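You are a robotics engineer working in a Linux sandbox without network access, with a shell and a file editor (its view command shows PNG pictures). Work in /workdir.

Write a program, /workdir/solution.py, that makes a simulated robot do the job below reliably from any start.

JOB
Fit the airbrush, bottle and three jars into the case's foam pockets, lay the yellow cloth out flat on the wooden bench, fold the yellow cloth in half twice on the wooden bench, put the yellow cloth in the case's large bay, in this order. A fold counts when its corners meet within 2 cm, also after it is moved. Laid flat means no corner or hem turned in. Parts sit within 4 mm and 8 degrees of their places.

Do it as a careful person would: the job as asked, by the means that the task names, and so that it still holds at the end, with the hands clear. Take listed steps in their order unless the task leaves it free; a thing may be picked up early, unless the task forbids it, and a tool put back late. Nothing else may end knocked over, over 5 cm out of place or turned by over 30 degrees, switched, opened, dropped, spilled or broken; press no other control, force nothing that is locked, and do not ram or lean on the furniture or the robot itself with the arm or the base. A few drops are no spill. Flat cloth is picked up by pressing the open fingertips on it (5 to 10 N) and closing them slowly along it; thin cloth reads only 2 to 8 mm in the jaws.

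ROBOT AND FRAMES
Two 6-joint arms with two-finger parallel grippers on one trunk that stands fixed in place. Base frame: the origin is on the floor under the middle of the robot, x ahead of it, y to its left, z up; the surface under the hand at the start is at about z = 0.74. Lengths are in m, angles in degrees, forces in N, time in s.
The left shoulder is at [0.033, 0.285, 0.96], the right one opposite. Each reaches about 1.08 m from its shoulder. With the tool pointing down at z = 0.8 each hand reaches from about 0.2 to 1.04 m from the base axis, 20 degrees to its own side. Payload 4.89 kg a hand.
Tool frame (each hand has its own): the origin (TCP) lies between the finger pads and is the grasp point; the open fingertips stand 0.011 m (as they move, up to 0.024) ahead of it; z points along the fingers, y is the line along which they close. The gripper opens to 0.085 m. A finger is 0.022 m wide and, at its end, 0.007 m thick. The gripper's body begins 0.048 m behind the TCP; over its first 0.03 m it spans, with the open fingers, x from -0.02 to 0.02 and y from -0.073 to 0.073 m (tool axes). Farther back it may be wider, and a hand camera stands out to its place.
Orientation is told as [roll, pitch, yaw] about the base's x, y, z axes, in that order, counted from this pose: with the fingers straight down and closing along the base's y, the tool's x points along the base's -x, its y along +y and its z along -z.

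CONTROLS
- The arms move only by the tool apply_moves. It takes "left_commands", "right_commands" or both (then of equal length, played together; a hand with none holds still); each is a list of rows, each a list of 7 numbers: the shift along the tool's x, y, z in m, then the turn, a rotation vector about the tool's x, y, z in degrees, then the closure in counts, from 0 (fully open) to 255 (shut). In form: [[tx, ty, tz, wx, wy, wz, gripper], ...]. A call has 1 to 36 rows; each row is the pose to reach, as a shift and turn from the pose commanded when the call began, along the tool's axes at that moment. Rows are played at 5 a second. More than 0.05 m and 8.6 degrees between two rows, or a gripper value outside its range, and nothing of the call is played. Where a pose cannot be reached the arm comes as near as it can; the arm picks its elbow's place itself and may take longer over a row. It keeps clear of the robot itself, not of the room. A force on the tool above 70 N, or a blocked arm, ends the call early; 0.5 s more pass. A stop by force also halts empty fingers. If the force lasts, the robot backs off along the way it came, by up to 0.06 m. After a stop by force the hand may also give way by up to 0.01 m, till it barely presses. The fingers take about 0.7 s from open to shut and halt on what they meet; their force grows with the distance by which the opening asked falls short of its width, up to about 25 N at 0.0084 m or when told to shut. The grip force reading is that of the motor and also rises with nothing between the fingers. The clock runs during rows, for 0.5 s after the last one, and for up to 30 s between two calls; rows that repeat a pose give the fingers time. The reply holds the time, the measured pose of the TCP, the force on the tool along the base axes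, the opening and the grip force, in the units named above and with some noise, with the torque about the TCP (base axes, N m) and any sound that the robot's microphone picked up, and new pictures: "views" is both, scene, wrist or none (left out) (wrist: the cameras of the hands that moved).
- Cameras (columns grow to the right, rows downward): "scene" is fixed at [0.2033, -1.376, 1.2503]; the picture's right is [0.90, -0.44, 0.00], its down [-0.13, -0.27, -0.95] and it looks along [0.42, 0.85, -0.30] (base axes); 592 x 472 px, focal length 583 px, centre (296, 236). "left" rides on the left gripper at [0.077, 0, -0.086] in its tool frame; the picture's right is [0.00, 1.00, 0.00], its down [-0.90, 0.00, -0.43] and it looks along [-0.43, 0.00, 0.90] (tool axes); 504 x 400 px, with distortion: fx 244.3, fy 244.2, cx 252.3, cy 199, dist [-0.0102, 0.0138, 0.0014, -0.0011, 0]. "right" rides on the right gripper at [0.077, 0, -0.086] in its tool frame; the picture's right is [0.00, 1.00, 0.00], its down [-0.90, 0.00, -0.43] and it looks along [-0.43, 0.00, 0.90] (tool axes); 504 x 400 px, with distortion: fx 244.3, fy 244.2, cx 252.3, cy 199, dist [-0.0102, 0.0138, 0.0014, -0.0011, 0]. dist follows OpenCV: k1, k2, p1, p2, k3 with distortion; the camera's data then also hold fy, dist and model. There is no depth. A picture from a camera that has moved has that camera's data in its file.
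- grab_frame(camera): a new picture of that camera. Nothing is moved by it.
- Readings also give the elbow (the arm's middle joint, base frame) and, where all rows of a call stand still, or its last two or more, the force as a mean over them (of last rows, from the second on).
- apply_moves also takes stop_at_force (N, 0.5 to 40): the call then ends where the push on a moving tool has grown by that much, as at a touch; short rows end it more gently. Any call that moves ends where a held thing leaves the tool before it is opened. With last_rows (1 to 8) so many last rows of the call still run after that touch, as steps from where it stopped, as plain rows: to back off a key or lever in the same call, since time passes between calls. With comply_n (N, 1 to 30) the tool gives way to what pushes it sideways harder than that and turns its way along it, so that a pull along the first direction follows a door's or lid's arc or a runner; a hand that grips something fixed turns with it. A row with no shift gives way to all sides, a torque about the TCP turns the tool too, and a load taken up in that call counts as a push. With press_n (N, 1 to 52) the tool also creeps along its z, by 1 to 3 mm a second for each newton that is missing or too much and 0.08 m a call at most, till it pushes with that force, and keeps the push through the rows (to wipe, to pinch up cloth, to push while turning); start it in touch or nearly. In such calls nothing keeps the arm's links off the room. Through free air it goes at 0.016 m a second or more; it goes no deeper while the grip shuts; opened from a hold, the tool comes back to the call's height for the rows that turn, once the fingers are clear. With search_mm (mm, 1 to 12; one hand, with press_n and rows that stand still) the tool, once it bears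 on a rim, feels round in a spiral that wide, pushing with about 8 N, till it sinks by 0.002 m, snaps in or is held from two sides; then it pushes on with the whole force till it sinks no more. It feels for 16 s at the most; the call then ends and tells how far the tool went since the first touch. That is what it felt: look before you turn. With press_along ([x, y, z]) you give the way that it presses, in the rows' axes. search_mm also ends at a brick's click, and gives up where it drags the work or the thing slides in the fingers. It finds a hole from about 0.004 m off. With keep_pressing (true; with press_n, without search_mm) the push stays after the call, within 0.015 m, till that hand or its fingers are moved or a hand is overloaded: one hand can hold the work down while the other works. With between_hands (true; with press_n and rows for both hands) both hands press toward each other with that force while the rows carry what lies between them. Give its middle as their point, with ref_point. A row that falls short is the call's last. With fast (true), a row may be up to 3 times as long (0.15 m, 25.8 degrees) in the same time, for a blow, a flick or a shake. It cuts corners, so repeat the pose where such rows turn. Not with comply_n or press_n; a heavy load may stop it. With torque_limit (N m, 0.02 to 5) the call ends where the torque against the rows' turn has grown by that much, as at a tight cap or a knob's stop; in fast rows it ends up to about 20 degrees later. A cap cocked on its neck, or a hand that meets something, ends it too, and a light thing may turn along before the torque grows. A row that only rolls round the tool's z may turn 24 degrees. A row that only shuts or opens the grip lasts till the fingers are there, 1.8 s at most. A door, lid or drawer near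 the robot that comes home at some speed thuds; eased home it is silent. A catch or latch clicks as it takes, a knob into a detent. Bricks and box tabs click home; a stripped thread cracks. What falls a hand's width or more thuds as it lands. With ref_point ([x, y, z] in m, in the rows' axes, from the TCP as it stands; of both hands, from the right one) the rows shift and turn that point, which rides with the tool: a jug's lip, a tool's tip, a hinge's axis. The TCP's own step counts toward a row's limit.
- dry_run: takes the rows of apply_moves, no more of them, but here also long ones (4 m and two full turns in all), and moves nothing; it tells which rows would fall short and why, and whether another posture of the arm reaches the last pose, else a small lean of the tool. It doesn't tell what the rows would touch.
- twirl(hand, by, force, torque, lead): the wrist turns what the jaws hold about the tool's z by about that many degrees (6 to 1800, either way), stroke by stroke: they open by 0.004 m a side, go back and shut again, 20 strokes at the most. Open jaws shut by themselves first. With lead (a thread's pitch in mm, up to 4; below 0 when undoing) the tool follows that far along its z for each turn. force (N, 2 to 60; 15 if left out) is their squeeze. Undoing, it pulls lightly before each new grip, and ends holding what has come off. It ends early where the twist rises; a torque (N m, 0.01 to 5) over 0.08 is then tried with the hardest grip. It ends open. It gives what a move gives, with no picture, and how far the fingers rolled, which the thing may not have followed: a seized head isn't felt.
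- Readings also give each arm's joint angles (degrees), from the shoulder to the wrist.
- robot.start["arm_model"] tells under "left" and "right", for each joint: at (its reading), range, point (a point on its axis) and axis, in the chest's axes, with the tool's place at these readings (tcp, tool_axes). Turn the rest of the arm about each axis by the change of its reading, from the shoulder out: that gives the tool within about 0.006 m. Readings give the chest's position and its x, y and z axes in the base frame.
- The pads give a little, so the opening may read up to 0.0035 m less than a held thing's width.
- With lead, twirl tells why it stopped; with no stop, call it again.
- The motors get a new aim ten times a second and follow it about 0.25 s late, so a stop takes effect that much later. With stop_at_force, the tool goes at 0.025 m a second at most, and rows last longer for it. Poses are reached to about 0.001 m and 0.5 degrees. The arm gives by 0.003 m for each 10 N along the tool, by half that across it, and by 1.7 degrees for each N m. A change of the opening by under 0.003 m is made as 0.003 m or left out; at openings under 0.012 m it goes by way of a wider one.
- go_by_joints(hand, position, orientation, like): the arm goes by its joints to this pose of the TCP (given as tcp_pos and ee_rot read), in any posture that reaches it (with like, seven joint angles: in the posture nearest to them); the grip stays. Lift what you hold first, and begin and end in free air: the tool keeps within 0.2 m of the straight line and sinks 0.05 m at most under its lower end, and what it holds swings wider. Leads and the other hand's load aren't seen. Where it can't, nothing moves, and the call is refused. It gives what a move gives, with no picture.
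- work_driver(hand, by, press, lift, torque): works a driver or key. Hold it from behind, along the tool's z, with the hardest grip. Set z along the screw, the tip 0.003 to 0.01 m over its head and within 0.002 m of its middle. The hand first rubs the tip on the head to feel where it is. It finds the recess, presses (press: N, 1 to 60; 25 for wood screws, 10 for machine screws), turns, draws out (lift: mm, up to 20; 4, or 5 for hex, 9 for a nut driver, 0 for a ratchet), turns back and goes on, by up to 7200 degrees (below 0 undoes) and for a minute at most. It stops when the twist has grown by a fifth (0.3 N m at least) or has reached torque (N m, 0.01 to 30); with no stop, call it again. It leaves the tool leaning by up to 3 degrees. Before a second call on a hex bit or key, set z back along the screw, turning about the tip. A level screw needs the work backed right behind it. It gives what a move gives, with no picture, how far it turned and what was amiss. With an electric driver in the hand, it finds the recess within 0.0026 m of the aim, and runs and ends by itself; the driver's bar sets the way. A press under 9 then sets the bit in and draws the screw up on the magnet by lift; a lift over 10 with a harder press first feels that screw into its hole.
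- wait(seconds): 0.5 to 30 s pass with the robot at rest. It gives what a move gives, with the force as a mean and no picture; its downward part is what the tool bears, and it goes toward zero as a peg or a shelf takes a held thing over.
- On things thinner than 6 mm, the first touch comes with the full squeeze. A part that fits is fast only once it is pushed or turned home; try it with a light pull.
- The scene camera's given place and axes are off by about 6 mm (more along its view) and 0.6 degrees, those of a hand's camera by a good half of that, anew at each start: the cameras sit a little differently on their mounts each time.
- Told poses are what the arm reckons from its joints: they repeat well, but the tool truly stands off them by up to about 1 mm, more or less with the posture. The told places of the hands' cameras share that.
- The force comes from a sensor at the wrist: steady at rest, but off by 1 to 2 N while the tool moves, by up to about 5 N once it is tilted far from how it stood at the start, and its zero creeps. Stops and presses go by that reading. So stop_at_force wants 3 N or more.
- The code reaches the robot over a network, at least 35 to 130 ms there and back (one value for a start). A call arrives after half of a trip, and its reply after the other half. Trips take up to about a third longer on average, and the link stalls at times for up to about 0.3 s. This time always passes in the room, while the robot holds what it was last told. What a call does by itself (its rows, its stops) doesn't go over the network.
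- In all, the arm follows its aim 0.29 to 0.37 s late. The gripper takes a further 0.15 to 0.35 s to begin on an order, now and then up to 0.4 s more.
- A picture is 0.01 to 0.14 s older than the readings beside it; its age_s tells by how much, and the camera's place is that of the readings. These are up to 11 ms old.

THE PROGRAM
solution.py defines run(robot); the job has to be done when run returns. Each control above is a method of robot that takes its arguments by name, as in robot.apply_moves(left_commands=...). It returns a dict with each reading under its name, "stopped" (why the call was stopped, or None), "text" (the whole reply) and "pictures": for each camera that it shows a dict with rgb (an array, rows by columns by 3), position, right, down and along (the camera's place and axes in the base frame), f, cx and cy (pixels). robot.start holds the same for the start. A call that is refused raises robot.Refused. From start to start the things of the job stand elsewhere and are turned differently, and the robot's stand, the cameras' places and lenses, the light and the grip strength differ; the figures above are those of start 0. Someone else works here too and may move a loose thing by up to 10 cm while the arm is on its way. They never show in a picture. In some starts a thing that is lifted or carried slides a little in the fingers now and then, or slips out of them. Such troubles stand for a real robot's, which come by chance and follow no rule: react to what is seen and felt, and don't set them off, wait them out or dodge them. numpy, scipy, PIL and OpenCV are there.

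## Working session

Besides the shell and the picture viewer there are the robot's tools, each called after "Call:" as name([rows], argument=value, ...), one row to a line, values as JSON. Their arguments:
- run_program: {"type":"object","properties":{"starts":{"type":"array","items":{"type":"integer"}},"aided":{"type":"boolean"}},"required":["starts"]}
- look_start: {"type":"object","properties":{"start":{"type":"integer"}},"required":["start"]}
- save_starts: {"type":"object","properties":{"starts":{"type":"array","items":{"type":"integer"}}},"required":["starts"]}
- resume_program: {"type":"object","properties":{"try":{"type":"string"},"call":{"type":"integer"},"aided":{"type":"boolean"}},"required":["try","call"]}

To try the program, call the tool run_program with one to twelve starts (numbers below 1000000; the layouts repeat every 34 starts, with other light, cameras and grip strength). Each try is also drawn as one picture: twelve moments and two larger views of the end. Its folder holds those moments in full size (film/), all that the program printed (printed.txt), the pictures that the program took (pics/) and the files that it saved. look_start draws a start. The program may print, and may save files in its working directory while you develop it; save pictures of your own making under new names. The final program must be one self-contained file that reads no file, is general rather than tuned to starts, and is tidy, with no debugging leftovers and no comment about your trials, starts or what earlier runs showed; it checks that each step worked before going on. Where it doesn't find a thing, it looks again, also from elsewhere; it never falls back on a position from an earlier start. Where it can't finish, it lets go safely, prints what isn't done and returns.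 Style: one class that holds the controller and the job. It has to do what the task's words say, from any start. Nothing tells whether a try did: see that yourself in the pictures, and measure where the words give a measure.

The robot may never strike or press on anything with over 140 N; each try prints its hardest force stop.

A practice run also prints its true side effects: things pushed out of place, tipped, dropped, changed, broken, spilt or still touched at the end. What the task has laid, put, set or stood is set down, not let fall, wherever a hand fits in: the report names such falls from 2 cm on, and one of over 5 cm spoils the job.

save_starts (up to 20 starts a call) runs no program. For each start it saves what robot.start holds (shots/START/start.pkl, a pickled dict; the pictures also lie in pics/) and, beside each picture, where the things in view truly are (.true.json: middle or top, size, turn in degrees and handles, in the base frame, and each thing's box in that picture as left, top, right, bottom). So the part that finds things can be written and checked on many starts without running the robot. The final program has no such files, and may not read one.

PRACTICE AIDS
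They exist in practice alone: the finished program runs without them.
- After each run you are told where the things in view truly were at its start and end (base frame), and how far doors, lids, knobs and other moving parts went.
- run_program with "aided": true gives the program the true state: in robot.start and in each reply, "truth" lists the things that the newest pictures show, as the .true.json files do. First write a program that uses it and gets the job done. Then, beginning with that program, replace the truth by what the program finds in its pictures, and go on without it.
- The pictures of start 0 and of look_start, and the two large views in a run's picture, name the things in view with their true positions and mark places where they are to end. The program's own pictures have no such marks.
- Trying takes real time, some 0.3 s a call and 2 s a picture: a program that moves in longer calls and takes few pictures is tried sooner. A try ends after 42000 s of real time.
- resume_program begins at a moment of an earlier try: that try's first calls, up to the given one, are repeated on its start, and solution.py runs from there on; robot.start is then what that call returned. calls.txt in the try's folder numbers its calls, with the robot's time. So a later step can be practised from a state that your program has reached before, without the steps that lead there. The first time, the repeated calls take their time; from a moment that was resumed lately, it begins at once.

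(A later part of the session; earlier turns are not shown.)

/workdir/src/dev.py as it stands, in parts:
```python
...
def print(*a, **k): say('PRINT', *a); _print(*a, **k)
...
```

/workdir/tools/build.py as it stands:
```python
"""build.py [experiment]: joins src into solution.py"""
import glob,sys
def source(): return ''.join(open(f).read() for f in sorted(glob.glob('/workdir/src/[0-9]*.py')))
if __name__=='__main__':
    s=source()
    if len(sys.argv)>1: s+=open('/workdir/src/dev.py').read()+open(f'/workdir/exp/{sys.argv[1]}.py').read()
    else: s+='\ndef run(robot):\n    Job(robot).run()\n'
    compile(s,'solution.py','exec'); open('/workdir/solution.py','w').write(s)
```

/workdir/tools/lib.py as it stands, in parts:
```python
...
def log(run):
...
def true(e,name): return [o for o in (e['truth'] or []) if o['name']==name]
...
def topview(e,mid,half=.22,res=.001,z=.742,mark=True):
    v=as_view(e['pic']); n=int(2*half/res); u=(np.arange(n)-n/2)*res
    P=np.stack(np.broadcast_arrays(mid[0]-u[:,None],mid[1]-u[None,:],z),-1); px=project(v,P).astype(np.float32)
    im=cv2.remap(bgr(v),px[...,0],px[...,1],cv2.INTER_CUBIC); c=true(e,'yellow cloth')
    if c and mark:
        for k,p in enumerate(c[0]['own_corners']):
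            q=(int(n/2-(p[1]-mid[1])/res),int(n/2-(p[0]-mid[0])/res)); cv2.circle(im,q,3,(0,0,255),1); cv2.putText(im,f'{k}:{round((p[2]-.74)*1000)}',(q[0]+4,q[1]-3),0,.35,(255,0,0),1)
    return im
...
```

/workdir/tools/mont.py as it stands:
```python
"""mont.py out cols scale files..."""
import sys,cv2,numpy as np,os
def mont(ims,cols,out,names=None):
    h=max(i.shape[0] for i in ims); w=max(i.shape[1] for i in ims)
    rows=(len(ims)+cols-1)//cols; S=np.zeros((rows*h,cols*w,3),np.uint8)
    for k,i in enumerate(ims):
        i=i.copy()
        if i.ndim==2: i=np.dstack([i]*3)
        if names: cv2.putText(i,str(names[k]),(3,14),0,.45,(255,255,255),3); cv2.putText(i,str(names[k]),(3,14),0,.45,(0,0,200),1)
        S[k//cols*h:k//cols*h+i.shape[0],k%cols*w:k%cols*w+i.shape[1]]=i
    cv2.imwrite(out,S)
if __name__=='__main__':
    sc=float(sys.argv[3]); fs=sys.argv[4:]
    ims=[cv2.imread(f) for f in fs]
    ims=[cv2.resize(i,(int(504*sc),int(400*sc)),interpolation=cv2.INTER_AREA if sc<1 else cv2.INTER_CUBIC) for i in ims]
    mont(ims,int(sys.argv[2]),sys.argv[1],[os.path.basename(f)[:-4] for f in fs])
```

```bash
cd /workdir; cat tools/story.sh; cat > tools/brief.py <<'EOF'
"""One line a cloth step."""
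import sys,re,glob
run=sys.argv[1]
for d in [f'runs/{run}_start{s}' for s in sys.argv[2:]] or sorted(glob.glob(f'runs/{run}_start*')):
    out=[]
    for l in open(d+'/dev.txt'):
        w=l.split()
        if l.startswith('DRAG'): out.append(w[1][:4]+re.search(r'out (\S+)',l)[1]+('L' if 'lean 22' in l else '')+('1' if 0 else ''))
        elif l.startswith('TUG'): out.append('T'+(w[3]+'/'+w[-1] if w[1]=='True' else 'x'))
        elif l.startswith('PINCH') and w[2]=='False': out.append('MISS'+w[1])
        elif l.startswith('PINCH scoop'): out.append('scoop')
        elif l.startswith('SHAPE'): out.append(f'#{w[1]}:{w[3]}')
        elif l.startswith('NEAT') and 'True' in l: out.append(f'<{w[1]}{w[4][0]}{w[6][0]}>')
        elif l.startswith('PRINT') and out: out.append('!'+' '.join(w[3:7]))
    print(d[-7:],' '.join(out))
EOF
python3 tools/brief.py 025
```

```text
#!/bin/bash
# story.sh run start... : compact cloth story
r=$1; shift
for s in "$@"; do echo "=== $s"; python3 - runs/${r}_start$s/dev.txt <<'P'
import re,sys,os
t=open(sys.argv[1]).read(); t=t[t.index('PRINT packed'):] if 'PRINT packed' in t else t; out=''; clock=''
nums=lambda s:','.join(str(round(float(x))) for x in re.findall(r'-?\d+\.?\d*',s))
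for l in t.split('\n'):
    m=re.match(r'\s+\[\d+ (\d+)/',l)
    if m:
        clock=m[1]
        if re.search('stopped|heard|out of reach',l): out+=' !'+l.split('lee')[0].split()[-1]+':'+l.split('lee')[1][:50]
        continue
    w=l.split()
    if not w: continue
    if w[0]=='SHAPE': out+=f'\n{clock} #{w[1]} a{w[3][1:] if w[3][0]=="0" else w[3]} '+nums(re.search(r'size \[(.*?)\]',l)[1])
    elif l.startswith('TRUE seen'): out+=' T'+nums(re.search(r'sides \[(.*?)\]',l)[1])
    elif w[0]=='NEAT': out+=f' N{w[1]}{w[4][0]}{w[6][0]}'+('f' if len(w)>7 else '')
    elif w[0]=='PINCH': out+=f' P.{w[1][:4]}{"" if w[2]=="True" else "!"}'+'/'.join(re.findall(r'w=([\d.]+)',l))
    elif w[0]=='TIP': out+=f' tip{w[3][2:]}'
    elif w[0]=='TOOKTIP': out+='+' if w[1]=='True' else '-'
    elif w[0]=='STRETCH': out+=f' S{w[1][2:]}'
    elif w[0]=='DRAG': out+=' D'+re.search(r'out (\S+)',l)[1]+'/'+re.search(r'swing (\S+)',l)[1]
    elif w[0]=='SMOOTH': out+=' sm'+w[2][0]
    elif w[0]=='TUG': out+=f' TUG{w[1][0]}({w[3]},{w[5]},{w[9]})'
    elif w[0] in('FOLDVAR','STOWVAR'): out+=' '+w[0][0]+'V'+'_'.join(w[1:])
    elif w[0]=='PRINT': out+=' <'+' '.join(w[1:]).replace('trying again: ','')[:40]+'>'
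print(out)
P
done
start21 #63:0.22 open['left', #77:0.42 spre170L #81:0.61 open['left', #91:0.49 spre170L #95:0.77 spre-30 #99:0.66 open['left', #109:0.56 spre170L #113:0.87 T-13/75 #114:0.94 T-16/68 #115:0.99 <0FT> spre-20 #119:1.00 Tx Tx !time is up')
start35 #84:0.19 open['left', #94:0.49 spre-180L #98:0.46 open['left', #108:0.58 spre-180L #112:0.99 T-10/101 #114:1.01 <0TT> fold-90 #118:0.52 <1TT> scoop #123:0.26 <2TT> scoop #128:0.23 open['left', #154:0.49 !time is up')
start36 #83:0.19 open['left', #93:0.47 MISSspread #96:0.49 spre170L #100:0.37 open['left', #110:0.56 spre170L #114:0.92 T-7/83 #115:1.02 <0TT> fold-90 #119:0.52 <1TT> MISSscoop #123:0.52 <1TF> MISSscoop #127:0.52 <1TT> MISSscoop #131:0.52 <1TT> MISSscoop #135:0.52 <1TT> !time is up')
start39 #55:0.20 open['left', #65:0.55 spre-20 #69:0.70 spre160L #73:0.77 T-13/63 #74:0.83 spre-10 #78:0.91 Tx Tx spre160L #82:0.94 Tx Tx spre160L #86:0.92 Tx T-97/62 #87:0.99 T-5/81 #88:1.01 <0TT> fold90 #92:0.52 <1TT> scoop #97:0.26 <2TT> scoop #102:0.24 <2FT> open['left', #124:0.47 spre-30 !time is up')
start41 #61:0.18 open['left', #71:0.56 spre-10 #75:0.74 spre170L #79:0.75 Tx spre170L #83:0.87 T2/39 #84:1.02 <0TT> fold-90 #88:0.53 <1TT> scoop #93:0.26 <2TT> scoop #98:0.27 open['left',L #117:0.45 spre-10 #121:0.71 open['left',L #131:0.48 !time is up')
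start42 #221:0.16 open['left', #239:0.59 spre-180 #243:0.83 Tx spre-20 #247:0.97 T170/78 #249:1.02 Tx spre-20 #253:0.88 Tx spre-180 #257:0.85 Tx spre-20 !time is up')
start43 #67:0.20 open['left', #82:0.51 spre-180 #86:0.46 open['left', #96:0.43 spre-180L #100:0.74 spre-20 #104:0.69 spre-180 #108:0.85 T-9/79 #109:1.01 <0FT> T-6/101 #110:1.02 <0FT> MISSspread #113:0.98 spre-20 !time is up')
start44 #120:0.17 open['left', #139:0.48 spre-180L #143:0.46 open['left', #153:0.51 spre-180L #157:0.48 open['left', #167:0.52 spre-180L #171:0.80 spre-10 #175:0.88 T161/81 #176:0.92 T161/46 #177:0.92 !time is up')
start47 #67:0.20 open['left', #77:0.48 spre-180L #81:0.75 spre0 #85:0.74 T174/73 #86:0.82 spre-180L #90:0.79 T8/53 #91:0.92 T99/55 #92:0.92 spre-180L #96:0.88 T10/36 #97:1.02 <0TT> fold-90 #101:0.52 <1TT> MISSscoop #105:0.51 <1TT> scoop #110:0.25 <2TT> scoop #115:0.25 open['left', #135:0.42 spre-180L #140:0.44 !time is up')
start48 #69:0.17 open['left', #79:0.43 spre0 #83:0.75 spre-180 #87:0.84 Tx spre0 #91:0.82 T-178/68 #92:0.83 spre-180 #97:0.89 Tx spre0 #101:0.86 T178/73 #102:1.02 <0TT> fold90 #106:0.53 <1TT> MISSscoop #110:0.53 <1TT> scoop #115:0.26 <2TT> MISSscoop #120:0.19 !time is up')
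start50 #65:0.19 !the cloth has slipped #72:0.28 open['left', #82:0.47 spre-180L #86:0.82 spre170L #90:0.82 T-10/67 #91:0.82 spre0 #95:0.76 T180/54 #96:0.92 T-180/42 #97:0.97 spre0 #101:0.81 T179/64 #102:0.98 T-2/54 #103:0.97 spre170L #107:0.91 T-6/65 #108:0.98 Tx spre-180L #112:0.85 Tx spre0 #116:0.76 T-177/59 #117:0.78 spre-180L #121:0.78 T1/60 #122:0.82 spre0 #126:0.81 T179/64 #127:0.98 T179/53 #128:0.98 !time is up')
start56 #93:0.18 open['left', #112:0.37 spre170L #117:0.34 open['left', #127:0.39 spre170L #131:0.52 open['left', #141:0.46 spre170L #145:0.50 open['left', #155:0.45 spre170L #159:0.49 !time is up')
```

```bash
cd /workdir && grep -E "^(TRUE|DRAG|PINCH|STRETCH|SHAPE)" runs/025_start56/dev.txt | cut -c1-165 | sed -n 1,34p; cat tools/t_tags.py; grep -E "^  look (11[0-9]|12[0-9]|13[01]) " runs/025_start56/dev.txt | cut -c1-60 | tr '\n' ';'
```

```text
SHAPE 93 area 0.18 sure 1.00 size [102.1 200.7] ex 27.5 lack 25.5 blunt [23.5 11.3 36.4  7.6] tips [(118, 8), (68, 18), (92, 7), (66, 18)]
TRUE seen open 0.19 sides [123. 170.  91. 123.] diag [102. 231.] z [ 1.  3. 40.  1.] spread 231
PINCH bite True [('l', [611.0, 52.0], 11)] l c1 [-32.   5.  21.] w=7.6
STRETCH 0.365
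DRAG open_out ['left', 'right'] end [0.8375 0.0875] out 0 swing 0 lean 0 gap 0.047
SHAPE 112 area 0.37 sure 0.95 size [316.7 148. ] ex 36.3 lack 54.6 blunt [76.4 50.  14.4  2.5] tips [(91, 10), (129, 7)]
TRUE seen open 0.37 sides [230. 230. 158. 268.] diag [413.  76.] z [26.  1.  1.  1.] spread 413
PINCH spread True [('l', [722.0, 98.0], 36)] l c1 [-26.  -0.  32.] w=4.4
STRETCH 0.246
DRAG spread ['left', 'right'] end [0.5625 0.125 ] out 170 swing -51 lean 22 gap 0.020
TRUE dragged open 0.26 sides [254. 194. 142. 289.] diag [406.  59.] z [63. 34.  1.  1.] spread 406
SHAPE 117 area 0.34 sure 1.00 size [377.1 132.8] ex 46.0 lack 65.4 blunt [ 61.  125.4  12.8   5.4] tips [(56, 24), (94, 4), (110, 7)]
TRUE seen open 0.35 sides [235. 221. 173. 257.] diag [395.  48.] z [11.  1.  1.  1.] spread 395
PINCH bite True [('l', [553.0, 18.0], -17)] l c0 [-27.  -2.   4.] w=2.8
STRETCH 0.382
DRAG open_out ['left', 'right'] end [0.85   0.0875] out 0 swing 0 lean 0 gap 0.051
SHAPE 127 area 0.39 sure 0.96 size [324.1 149.5] ex 51.8 lack 57.6 blunt [80.5 40.6 11.4  0.3] tips [(85, 16), (91, 4)]
TRUE seen open 0.4 sides [225. 259. 237. 325.] diag [419. 100.] z [1. 1. 0. 5.] spread 419
PINCH spread True [('l', [700.0, 77.0], 61)] l c3 [18. -9. 40.] w=2.3
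STRETCH 0.256
DRAG spread ['left', 'right'] end [0.5625 0.125 ] out 170 swing -60 lean 22 gap 0.020
TRUE dragged open 0.45 sides [168. 234. 281. 282.] diag [397. 176.] z [ 2.  1. 32. 32.] spread 397
SHAPE 131 area 0.52 sure 1.00 size [216.1 280.7] ex 70.8 lack 50.2 blunt [ 2.3  5.7 65.4  2.3] tips [(46, 21), (107, 4), (88, 7), (74, 15)]
TRUE seen open 0.51 sides [164. 261. 269. 295.] diag [424. 206.] z [2. 1. 9. 1.] spread 424
PINCH bite True [('l', [461.0, 20.0], 130)] l c2 [23.  0. 20.] w=2.3
STRETCH 0.375
DRAG open_out ['left', 'right'] end [0.85   0.0875] out 0 swing 0 lean 0 gap 0.051
SHAPE 141 area 0.46 sure 0.95 size [327.3 170.1] ex 55.9 lack 56.6 blunt [80.4 52.4 22.5  6.6] tips [(76, 8), (84, 5), (126, 2)]
TRUE seen open 0.46 sides [275. 273. 284. 281.] diag [424.  18.] z [26. 13.  1.  1.] spread 424
PINCH spread True [('l', [681.0, 109.0], 39)] l c1 [-14.   1.  -6.] w=3.2
STRETCH 0.293
DRAG spread ['left', 'right'] end [0.575 0.125] out 170 swing -57 lean 22 gap 0.022
TRUE dragged open 0.42 sides [300. 250. 235. 320.] diag [442.  70.] z [64. 77.  1.  9.] spread 442
SHAPE 145 area 0.50 sure 1.00 size [406.4 168.4] ex 55.9 lack 82.8 blunt [ 75.7 121.6   4.9   9.1] tips [(24, 45), (89, 4), (130, 3), (137, 3)]
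"""t_tags.py run:start:from:to ... : crops of all looks in a range"""
exec(open('/workdir/tools/lib.py').read())
N=int(os.environ.get('N',6)); S=int(os.environ.get('S',310)); ims=[]; only=os.environ.get('TAG','')
import re
for a in sys.argv[1:]:
    run,s,f,t=a.split(':'); L=log(f'{run}_start{s}')
    for i in range(int(f),min(int(t)+1,len(L))):
        e=L[i]; tag=e['tag']
        if not re.search(only,tag): continue
        v=as_view(e['pic']); c=true(e,'yellow cloth')
        if e['cam']=='scene': sc=3.; im=crop(corners_on(e,sc),project(v,np.array(c[0]['centre']))*sc,S,S) if c else cv2.resize(bgr(v),(S,S))
        elif 'see_cloth' in tag or tag in('fold1','fold2','laid','set'): im=topview(e,c[0]['centre'],.2,.4/S)[:S,:S]
        else: im=cv2.resize(corners_on(e)[:,52:452],(S,S))
        im=np.ascontiguousarray(cv2.resize(im,(S,S))); cv2.putText(im,f'{s}:{i} {tag[:14]} {e["cam"][0]}',(2,12),0,.45,(0,0,255),1); ims.append(im)
ims+=[np.zeros_like(ims[0])]*(-len(ims)%N)
cv2.imwrite('/workdir/v/a.png',np.vstack([np.hstack(ims[k:k+N]) for k in range(0,len(ims),N)]))
  look 110 left find_tip find_tip call 484;  look 111 left find_tip find_tip call 487;  look 112 left see_cloth see_cloth call 500;  look 113 left pinched call 508;  look 114 left dragged call 516;  look 115 left landed call 519;  look 116 left see_cloth see_cloth call 525;  look 117 left see_cloth see_cloth call 528;  look 118 left pinched call 536;  look 119 right find_tip find_tip call 542;  look 120 right find_tip find_tip call 545;  look 121 right find_tip find_tip call 548;  look 122 right find_tip find_tip call 551;  look 123 left find_tip find_tip call 562;  look 124 left find_tip find_tip call 565;  look 125 left find_tip find_tip call 568;  look 126 left find_tip find_tip call 571;  look 127 left see_cloth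 see_cloth call 584;  look 128 left pinched call 592;  look 129 left dragged call 600;  look 130 left landed call 603;  look 131 left see_cloth see_cloth call 609;
```

```bash
cd /workdir && rm -f v/a.png; N=6 S=280 TAG='see_cloth|pinched|dragged|landed' python3 tools/t_tags.py 025:56:111:160
```

```text
(no output)
```

View /workdir/v/a.png

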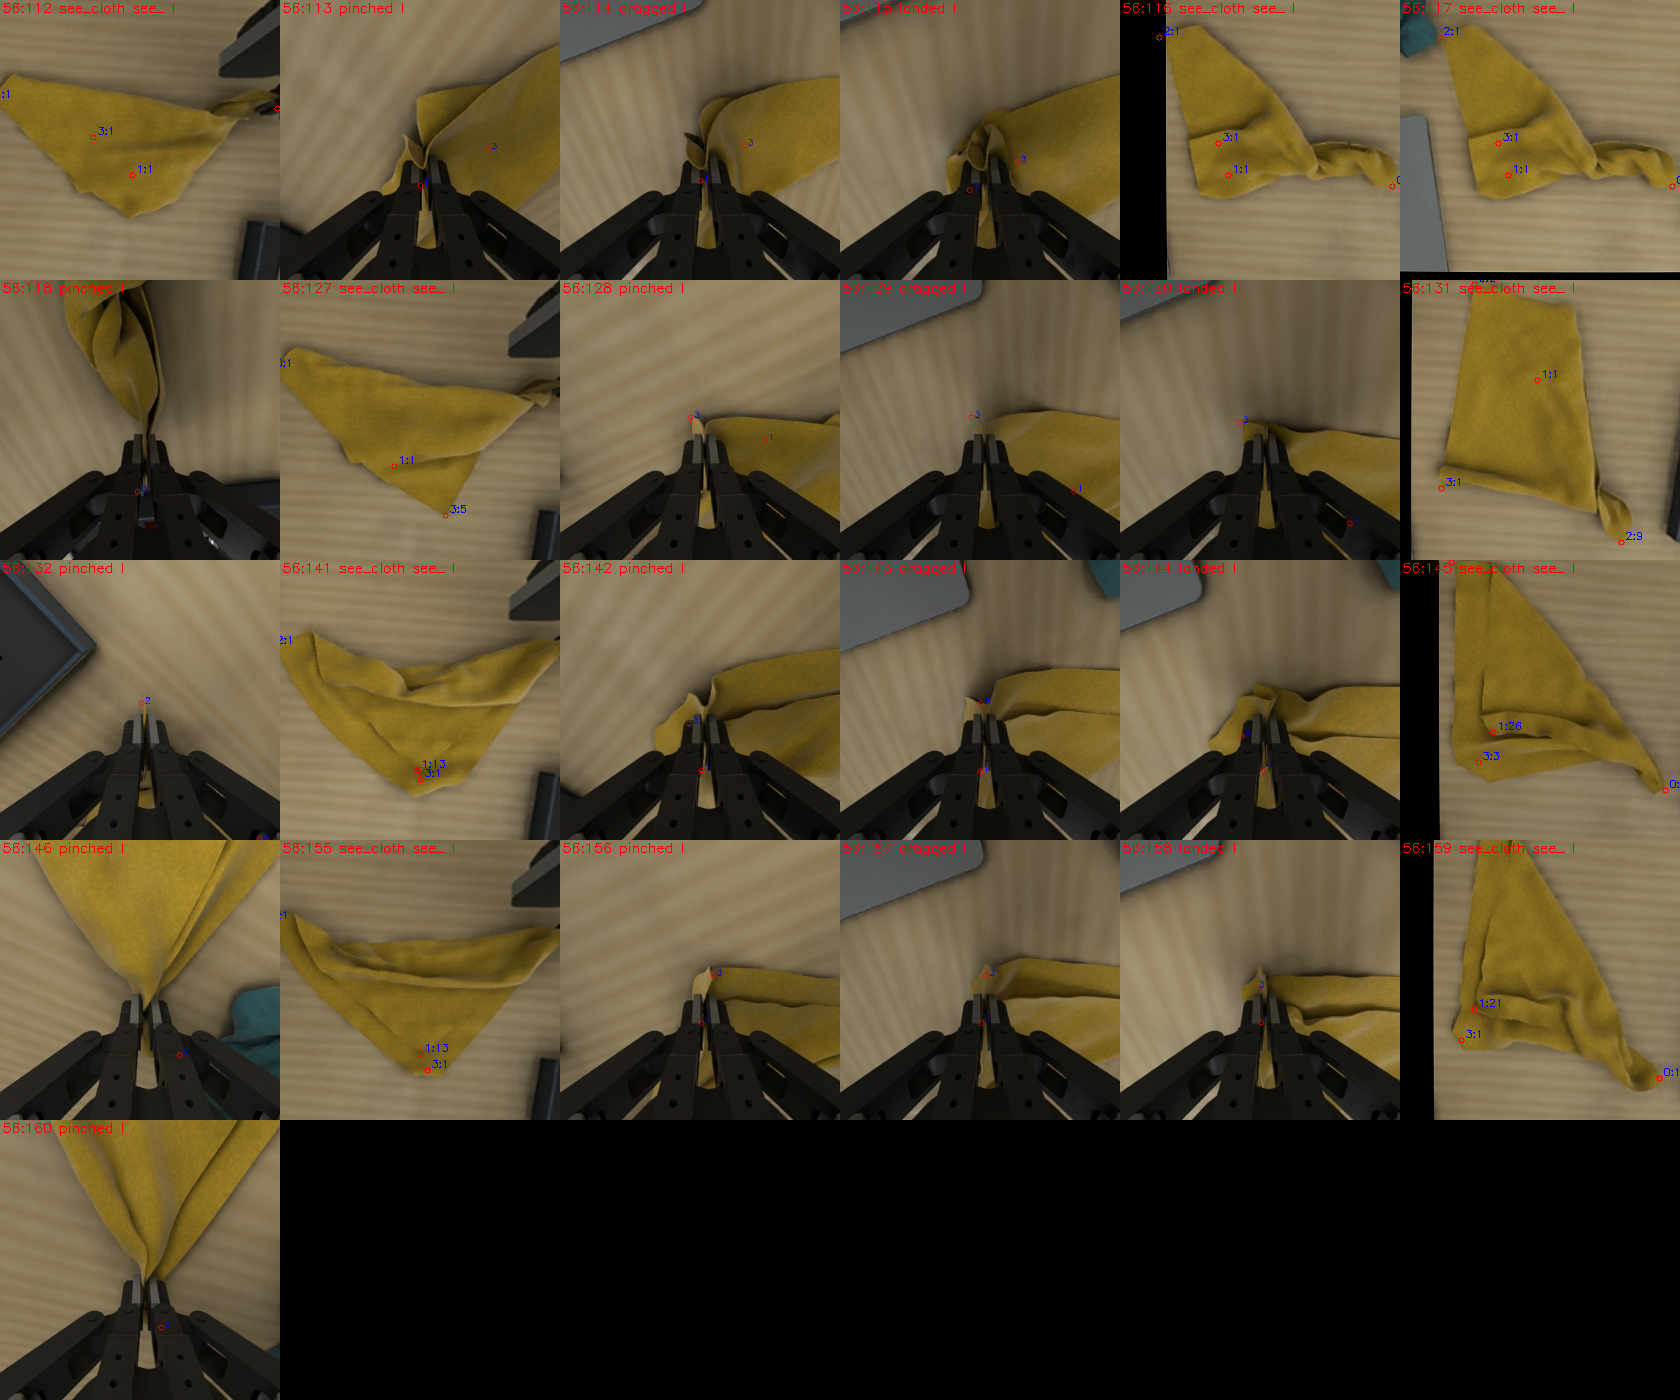

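```bash
cd /workdir && for r in 014 025; do echo run $r; for d in runs/${r}_start*; do awk -v s=${d##*start} '/^STRETCH/{st=$2} /^DRAG open_out/{o=o" | "st; f=1} /^TRUE seen/&&f==1{o=o" a"$4; f=2; next} /^STRETCH/&&f==2{o=o" s"$2} /^TRUE seen/&&f==2{o=o" ->"$4; f=0} END{print s,o}' $d/dev.txt; done; done; ls runs/014_start47 | head; 
```

```text
run 014
15  | 0.375 a0.51 s0.290 ->0.8 | 0.345 a0.45 s0.237
16  | 0.361 a0.55 s0.291 ->0.87
18  | 0.374 a0.48 s0.238 ->0.84
19  | 0.370 a0.5 s0.281 ->0.64 | 0.379 a0.47 s0.234 ->0.43 | 0.370 a0.49 s0.246 ->0.73
20  | 0.377 a0.47 s0.300 ->0.79 | 0.384 a0.55
21  | 0.376 a0.54 s0.289 ->0.86
22  | 0.387 a0.55 s0.317 ->0.85
23  | 0.372 a0.53 s0.294 ->0.8
40  | 0.375 a0.43 s0.268
42  | 0.365 a0.41 s0.249 ->0.66
46  | 0.359 a0.45 s0.298 ->0.84 | 0.372
47  | 0.365 a0.54 s0.302 ->0.66 | 0.370 a0.49 s0.297 ->0.85
run 025
21  | 0.342 a0.42 s0.278 ->0.61 | 0.372 a0.48 s0.279 ->0.75 | 0.376 a0.54 s0.296 ->0.84
35  | 0.394 a0.5 s0.254 ->0.46 | 0.412 a0.58 s0.326 ->0.96 | 0.354 a0.5
36  | 0.372 a0.45 ->0.47 | 0.382 a0.55 s0.284 ->0.91
39  | 0.369 a0.53 s0.266 ->0.69 | 0.377 a0.46 s0.236
41  | 0.363 a0.54 s0.298 ->0.73 | 0.366 a0.44 s0.275 ->0.71 | 0.381 a0.49
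42  | 0.385 a0.57 s0.317 ->0.82
43  | 0.373 a0.49 s0.295 ->0.47 | 0.374 a0.42 s0.242 ->0.72
44  | 0.367 a0.48 s0.241 ->0.47 | 0.374 a0.5 s0.246 ->0.48 | 0.381 a0.51 s0.295 ->0.78
47  | 0.374 a0.48 s0.305 ->0.73 | 0.349 a0.42 s0.298 ->0.45
48  | 0.363 a0.43 s0.221 ->0.73
50  | 0.373 a0.48 s0.276 ->0.8
56  | 0.365 a0.37 s0.246 ->0.35 | 0.382 a0.4 s0.256 ->0.51 | 0.375 a0.46 s0.293 ->0.5 | 0.377 a0.45 s0.264 ->0.49
calls.txt
dev.txt
film
film.png
log2.pkl
pics
printed.txt
solution.py
```

```bash
cd /workdir && for s in 35 39 41 47 48; do echo == $s; awk '/^NEAT 1 .*seen True/{f=1} /^PINCH bite/{if(f) exit} f' runs/025_start$s/dev.txt | grep -E "^(TRUE (seen|rel)|PINCH|STOW|REL|SHAPE)" | sed -e 's/sure 1.00//; s/tips.*//; s/open [0-9.]* //; s/diag \[[^]]*\]//; s/\.0\b//g; s/  */ /g' | awk '/^REL/&&!/spread [0-9][0-9]?$/{next} {print}' | cut -c1-150; done
```

```text
== 35
PINCH scoop True [('l', [715, 174]), ('r', [717, 57])] out 1 w=6.4 w=12.5
REL laid right w 12.8 [[-153, 41, 16], [-152, -12, 15], [-146, -2, 25], [-149, 44, 16]] spread 56
TRUE released sides [ 9. 12. 16. 5.] z [ 2. 11. 13. 1.] spread 16 [[-2, 2, 2], [-1, 4, 11], [6, -5, 13], [-4, -2, 1]]
SHAPE 123 area 0.26 size [169.4 167.2] ex 2.9 lack 1.8 blunt [2.3 0.8 1.1 2.8] 
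TRUE seen sides [ 6. 15. 20. 5.] z [2. 7. 9. 1.] spread 20 [[-2, 0, 2], [-4, 2, 7], [12, 4, 9], [-6, -4, 1]]
STOW (['left'], 'way 177 out -175')
REL scooped left w 6.7 [[35, -23, 17], [29, -7, -26], [46, 18, -22], [43, -20, 40]] spread 73
PINCH scoop True [('l', [447, 159])] out 177 w=6.7
REL laid left w 6.7 [[33, -26, 18], [27, -11, -24], [45, 16, -24], [39, -13, 34]] spread 65
SHAPE 128 area 0.23 size [155.8 171.7] ex 5.1 lack 30.1 blunt [ 4.1 0.3 42.9 1.7] 
TRUE seen sides [14. 12. 46. 43.] z [ 7. 21. 24. 5.] spread 48 [[-11, -2, 7], [-13, -3, 21], [-9, 8, 24], [32, -2, 5]]
== 39
PINCH scoop True [('l', [782, 181]), ('r', [781, 64])] out -0 w=6.5 w=5.3
REL laid right w 4.8 [[36, 39, 17], [32, 38, 19], [31, -2, 25], [33, -9, 22]] spread 48
TRUE released sides [ 5. 22. 11. 14.] z [ 4. 2. 20. 18.] spread 22 [[-4, -2, 4], [-4, 2, 2], [10, 1, 20], [-2, -1, 18]]
SHAPE 97 area 0.26 size [168.7 169.5] ex 2.4 lack 2.6 blunt [3.8 1.5 2.6 2.9] 
TRUE seen sides [ 5. 19. 11. 12.] z [ 4. 2. 18. 16.] spread 19 [[-4, -1, 4], [-2, 3, 2], [8, 1, 18], [-2, -2, 16]]
STOW (['right'], 'way -179 out -155')
REL scooped right w 9.2 [[49, 13, 18], [43, 19, 17], [46, 9, 8], [51, 15, 15]] spread 14
PINCH scoop True [('r', [506, 77])] out -179 w=9.2
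REL laid right w 8.3 [[48, 13, 23], [45, 14, 20], [47, 11, 10], [51, 16, 19]] spread 12
SHAPE 102 area 0.24 size [154. 167.6] ex 9.2 lack 4.5 blunt [2.4 5.6 4.6 5.1] 
TRUE seen sides [ 4. 9. 6. 12.] z [6. 5. 9. 5.] spread 13 [[6, 2, 6], [2, 3, 5], [-6, 0, 9], [-4, -4, 5]]
== 41
PINCH scoop True [('l', [777, 162]), ('r', [783, 45])] out 3 w=6 w=6.4
REL laid right w 6.4 [[-140, -19, 24], [-158, -7, 21], [-156, 39, 15], [-150, 39, 16]] spread 61
TRUE released sides [34. 10. 6. 42.] z [35. 12. 3. 1.] spread 42 [[18, -7, 35], [-4, 6, 12], [-8, 3, 3], [-7, -2, 1]]
SHAPE 93 area 0.26 size [167.8 169.7] ex 5.2 lack 2.7 blunt [4.1 1.5 3.8 1.7] 
TRUE seen sides [13. 9. 6. 22.] z [20. 11. 3. 1.] spread 22 [[7, 0, 20], [-1, 4, 11], [-4, 0, 3], [-3, -5, 1]]
STOW (['right'], 'way -178 out 175')
REL scooped right w 41.2 [[-47, 18, -17], [-48, 31, 1], [-45, 33, 14], [-38, 34, 18]] spread 39
PINCH scoop True [('r', [502, 138])] out -178 w=53.6
REL laid right w 4.1 [[-32, -13, 1], [-38, 2, -4], [-39, 16, 16], [-70, -69, 56]] spread 98
SHAPE 98 area 0.27 size [173.6 177.7] ex 9.8 lack 20.2 blunt [ 4.3 10.4 5. 22.6] 
TRUE seen sides [ 17. 20. 117. 94.] z [27. 24. 5. 19.] spread 117
== 47
PINCH scoop False [('l', [466, 111]), ('r', [464, -6])] out 179 w=3.2 w=3.8
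TRUE released sides [330. 7. 323. 15.] z [ 8. 3. 1. 11.] spread 332
SHAPE 105 area 0.51 size [168.5 330.5] ex 12.2 lack 6.8 blunt [5.4 8.2 1.2 5.2] 
TRUE seen sides [333. 7. 332. 14.] z [-1. 2. 1. 1.] spread 338
PINCH scoop True [('l', [689, 99]), ('r', [682, -18])] out -3 w=6.4 w=7.7
REL laid right w 7 [[-146, 47, 21], [-152, -10, 19], [-147, -2, 24], [-136, 42, 21]] spread 57
TRUE released sides [25. 9. 28. 14.] z [-2. 18. 20. -1.] spread 29 [[-9, 2, -2], [4, 8, 18], [10, 1, 20], [-5, -11, -1]]
SHAPE 110 area 0.25 size [169.7 163. ] ex 4.2 lack 9.6 blunt [ 1.6 12.5 2.5 3.4] 
TRUE seen sides [16. 8. 20. 14.] z [-10. 4. 6. -8.] spread 23 [[-3, 1, -10], [-1, 8, 4], [3, 2, 6], [0, -12, -8]]
STOW (['right'], 'way 172 out 73')
REL scooped right w 6.4 [[-47, 9, 32], [-44, 7, 4], [-40, 6, 2], [-47, 39, 36]] spread 47
PINCH scoop True [('r', [433, 102])] out 172 w=6.4
SHAPE 115 area 0.25 size [180.5 164.2] ex 19.4 lack 43.3 blunt [60.8 1.7 4.9 3.7] 
TRUE seen sides [134. 3. 120. 14.] z [7. 5. 7. 7.] spread 134
== 48
PINCH scoop False [('l', [443, 59]), ('r', [443, -58])] out 180 w=10.3 w=3
TRUE released sides [335. 10. 332. 12.] z [ 1. 3. 11. 3.] spread 338
SHAPE 110 area 0.53 size [170.7 337.9] ex 4.1 lack 5.5 blunt [5.6 4.3 7.7 0.9] 
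TRUE seen sides [336. 7. 332. 12.] z [1. 3. 7. 3.] spread 340
PINCH scoop True [('l', [663, 49]), ('r', [655, -67])] out -4 w=4.2 w=4.2
REL laid right w 4.2 [[16, -16, 20], [45, 38, 22], [41, 41, 18], [41, 12, -8]] spread 63
TRUE released sides [26. 6. 5. 24.] z [25. 4. 7. 8.] spread 26 [[8, 8, 25], [0, -4, 4], [-4, 0, 7], [-4, -5, 8]]
SHAPE 115 area 0.26 size [168. 170.5] ex 4.7 lack 3.8 blunt [4.5 5.7 4.4 1.1] 
TRUE seen sides [19. 4. 7. 19.] z [12. -5. -6. -3.] spread 19 [[2, 6, 12], [2, -2, -5], [-2, 1, -6], [-2, -5, -3]]
STOW (['right'], 'way 176 out -161')
PINCH scoop False [('r', [390, -42])] out 176 w=3
TRUE released sides [53. 28. 30. 16.] z [ 17. -31. -13. 2.] spread 53 [[-8, -1, 17], [14, -7, -31], [6, 13, -13], [-13, -5, 2]]
SHAPE 120 area 0.19 size [121.5 168.9] ex 6 lack 3.5 blunt [2. 5.4 4.6 4.3] 
TRUE seen sides [34. 21. 12. 16.] z [-37. -46. -47. -46.] spread 34 [[-14, 2, -37], [18, -4, -46], [0, 6, -47], [-3, -6, -46]]
```

```bash
cd /workdir && rm -f v/a.png; N=7 S=240 TAG='see_cloth|scooped|laid' python3 tools/t_tags.py 025:35:123:128 025:39:97:102 025:41:93:98 025:47:110:115 025:48:115:120
```

```text
(no output)
```

View /workdir/v/a.png

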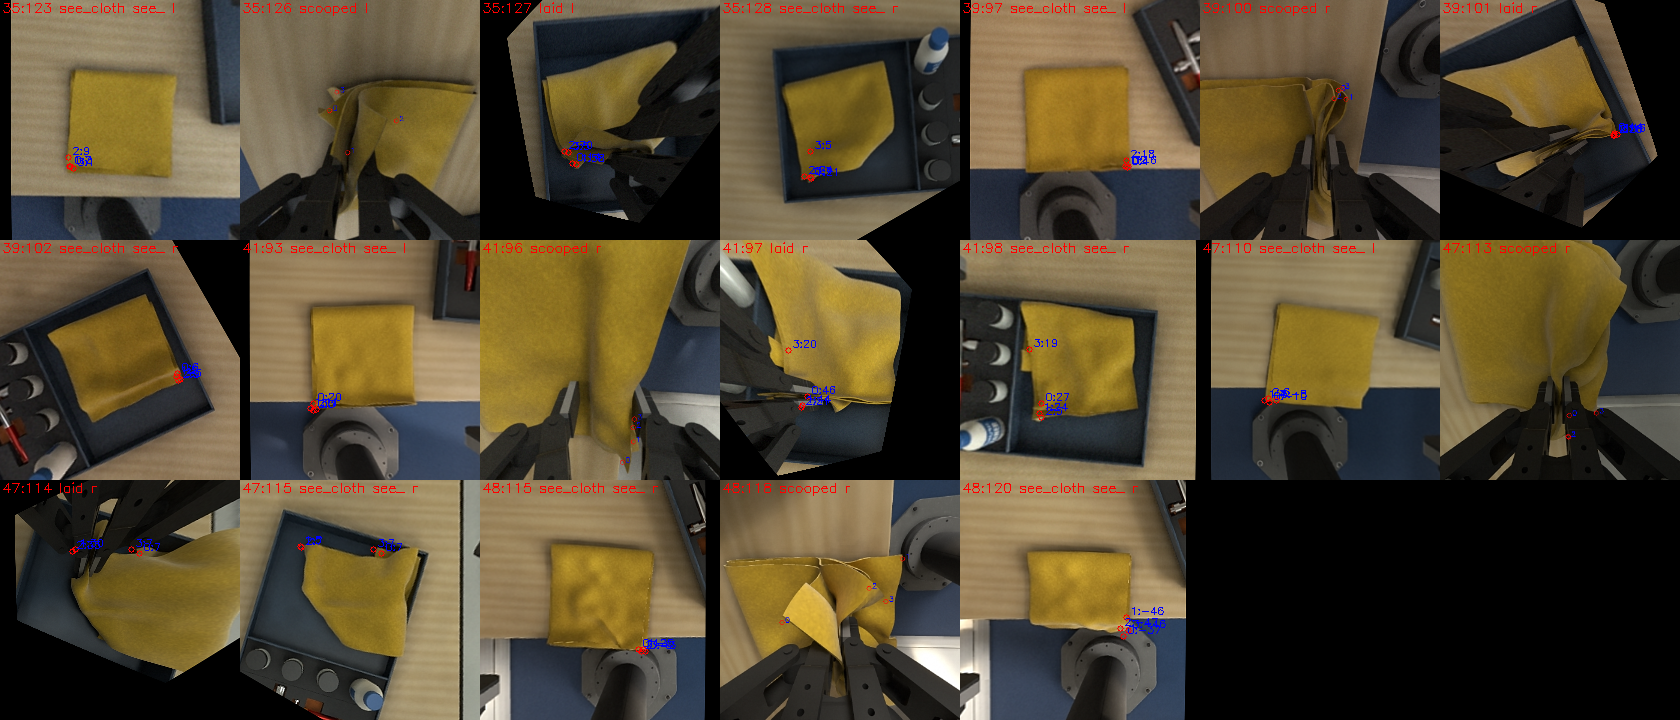

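```bash
cd /workdir && cat > tools/t_sel.py <<'EOF'
"""t_sel.py run:start:i,j,k ... : top views of chosen looks"""
exec(open('/workdir/tools/lib.py').read())
N=int(os.environ.get('N',8)); S=int(os.environ.get('S',220)); H=float(os.environ.get('H',.23)); ims=[]
for a in sys.argv[1:]:
    run,s,idx=a.split(':'); L=log(f'{run}_start{s}')
    for i in idx.split(','):
        e=L[int(i.split('=')[0])]; c=true(e,'yellow cloth')[0]
        im=np.ascontiguousarray(cv2.resize(topview(e,c['centre'],H,2*H/S)[:S,:S],(S,S))); cv2.putText(im,f'{s}:{i}',(2,12),0,.45,(0,0,255),1); ims.append(im)
ims+=[np.zeros_like(ims[0])]*(-len(ims)%N)
cv2.imwrite('/workdir/v/a.png',np.vstack([np.hstack(ims[k:k+N]) for k in range(0,len(ims),N)]))
EOF
rm -f v/a.png; python3 tools/t_sel.py 025:47:81=180,85=0,86=T,90=180,91=T,92=T,96=180,97=T 025:48:83=0,87=180,91=0,92=T,97=180,101=0,102=T,102 025:50:86=180,90=170,91=T,95=0,96=T,97=T,101=0,102=T,103=T,107=170,108=T,112=180,116=0,117=T,121=180,126=0
```

```text
(no output)
```

View /workdir/v/a.png

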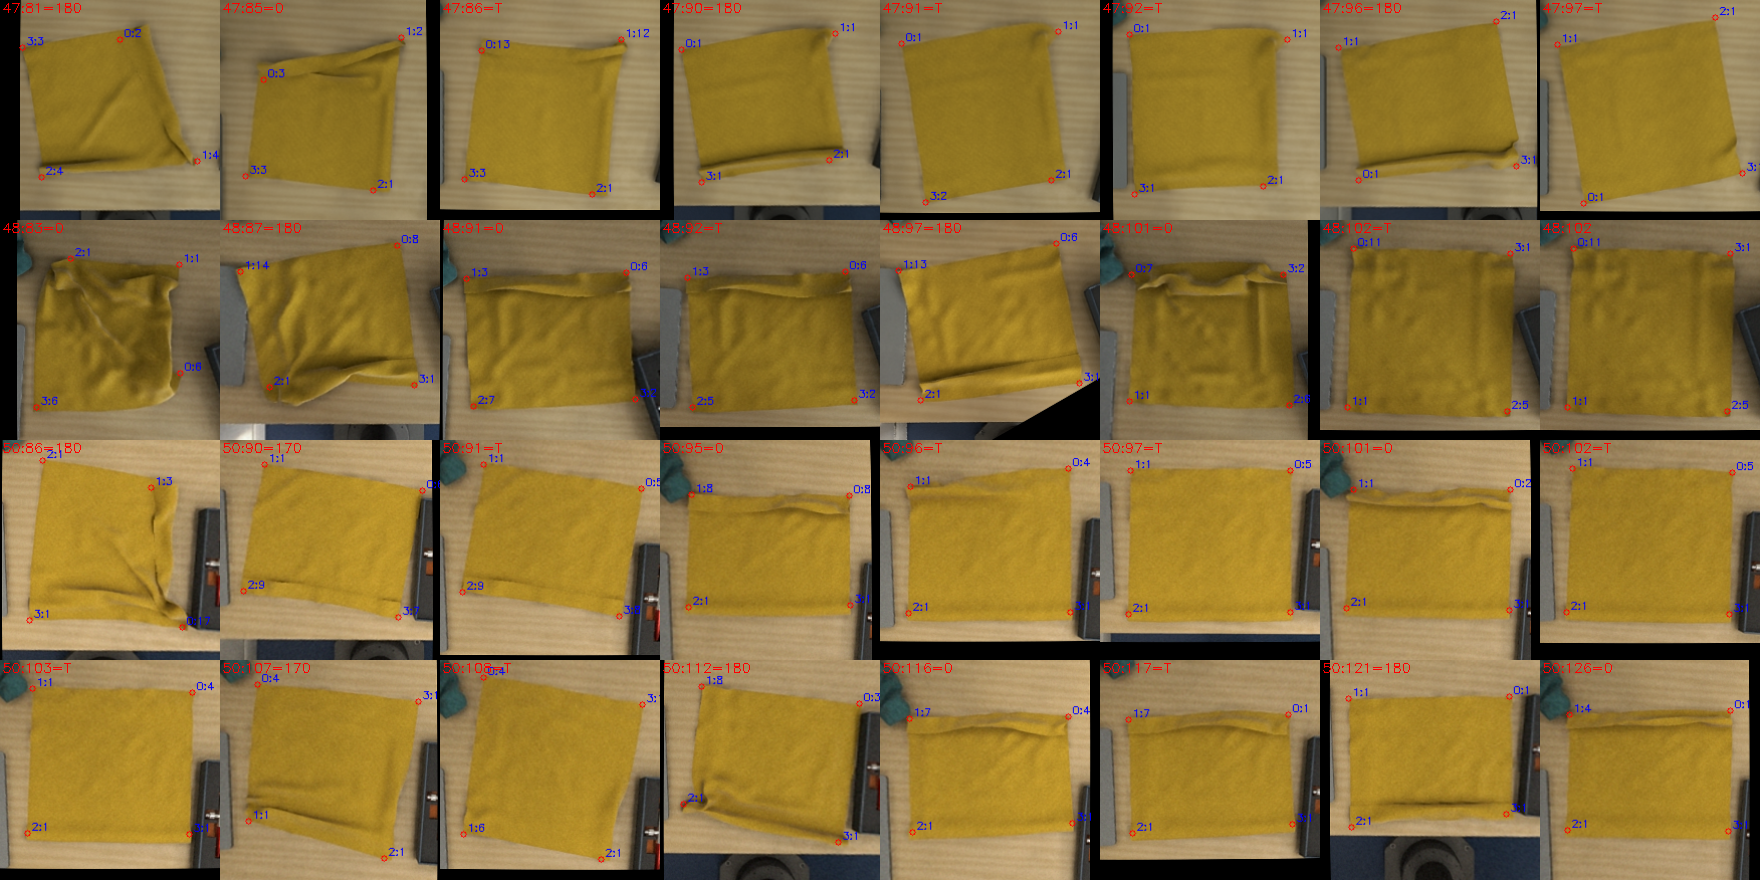

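```bash
cd /workdir && rm -f v/a.png; N=10 S=180 H=.25 python3 tools/t_sel.py 025:21:77,81,91,95,109,113 025:35:94,98,108,112 025:36:96,100,110,114 025:39:65,69 025:41:71,75,117,121 025:42:239,243 025:43:82,86,96,100 025:44:139,143,153,157,167,171 025:47:77,81,135,140 025:48:79,83 025:50:82,86; ls exp | tr '\n' ' '
```

```text
c1.py c2.py c3.py c4.py c5.py c6.py c7.py c8.py common.py d1.py p1.py queue.txt r0.py r1.py r2.py 
```

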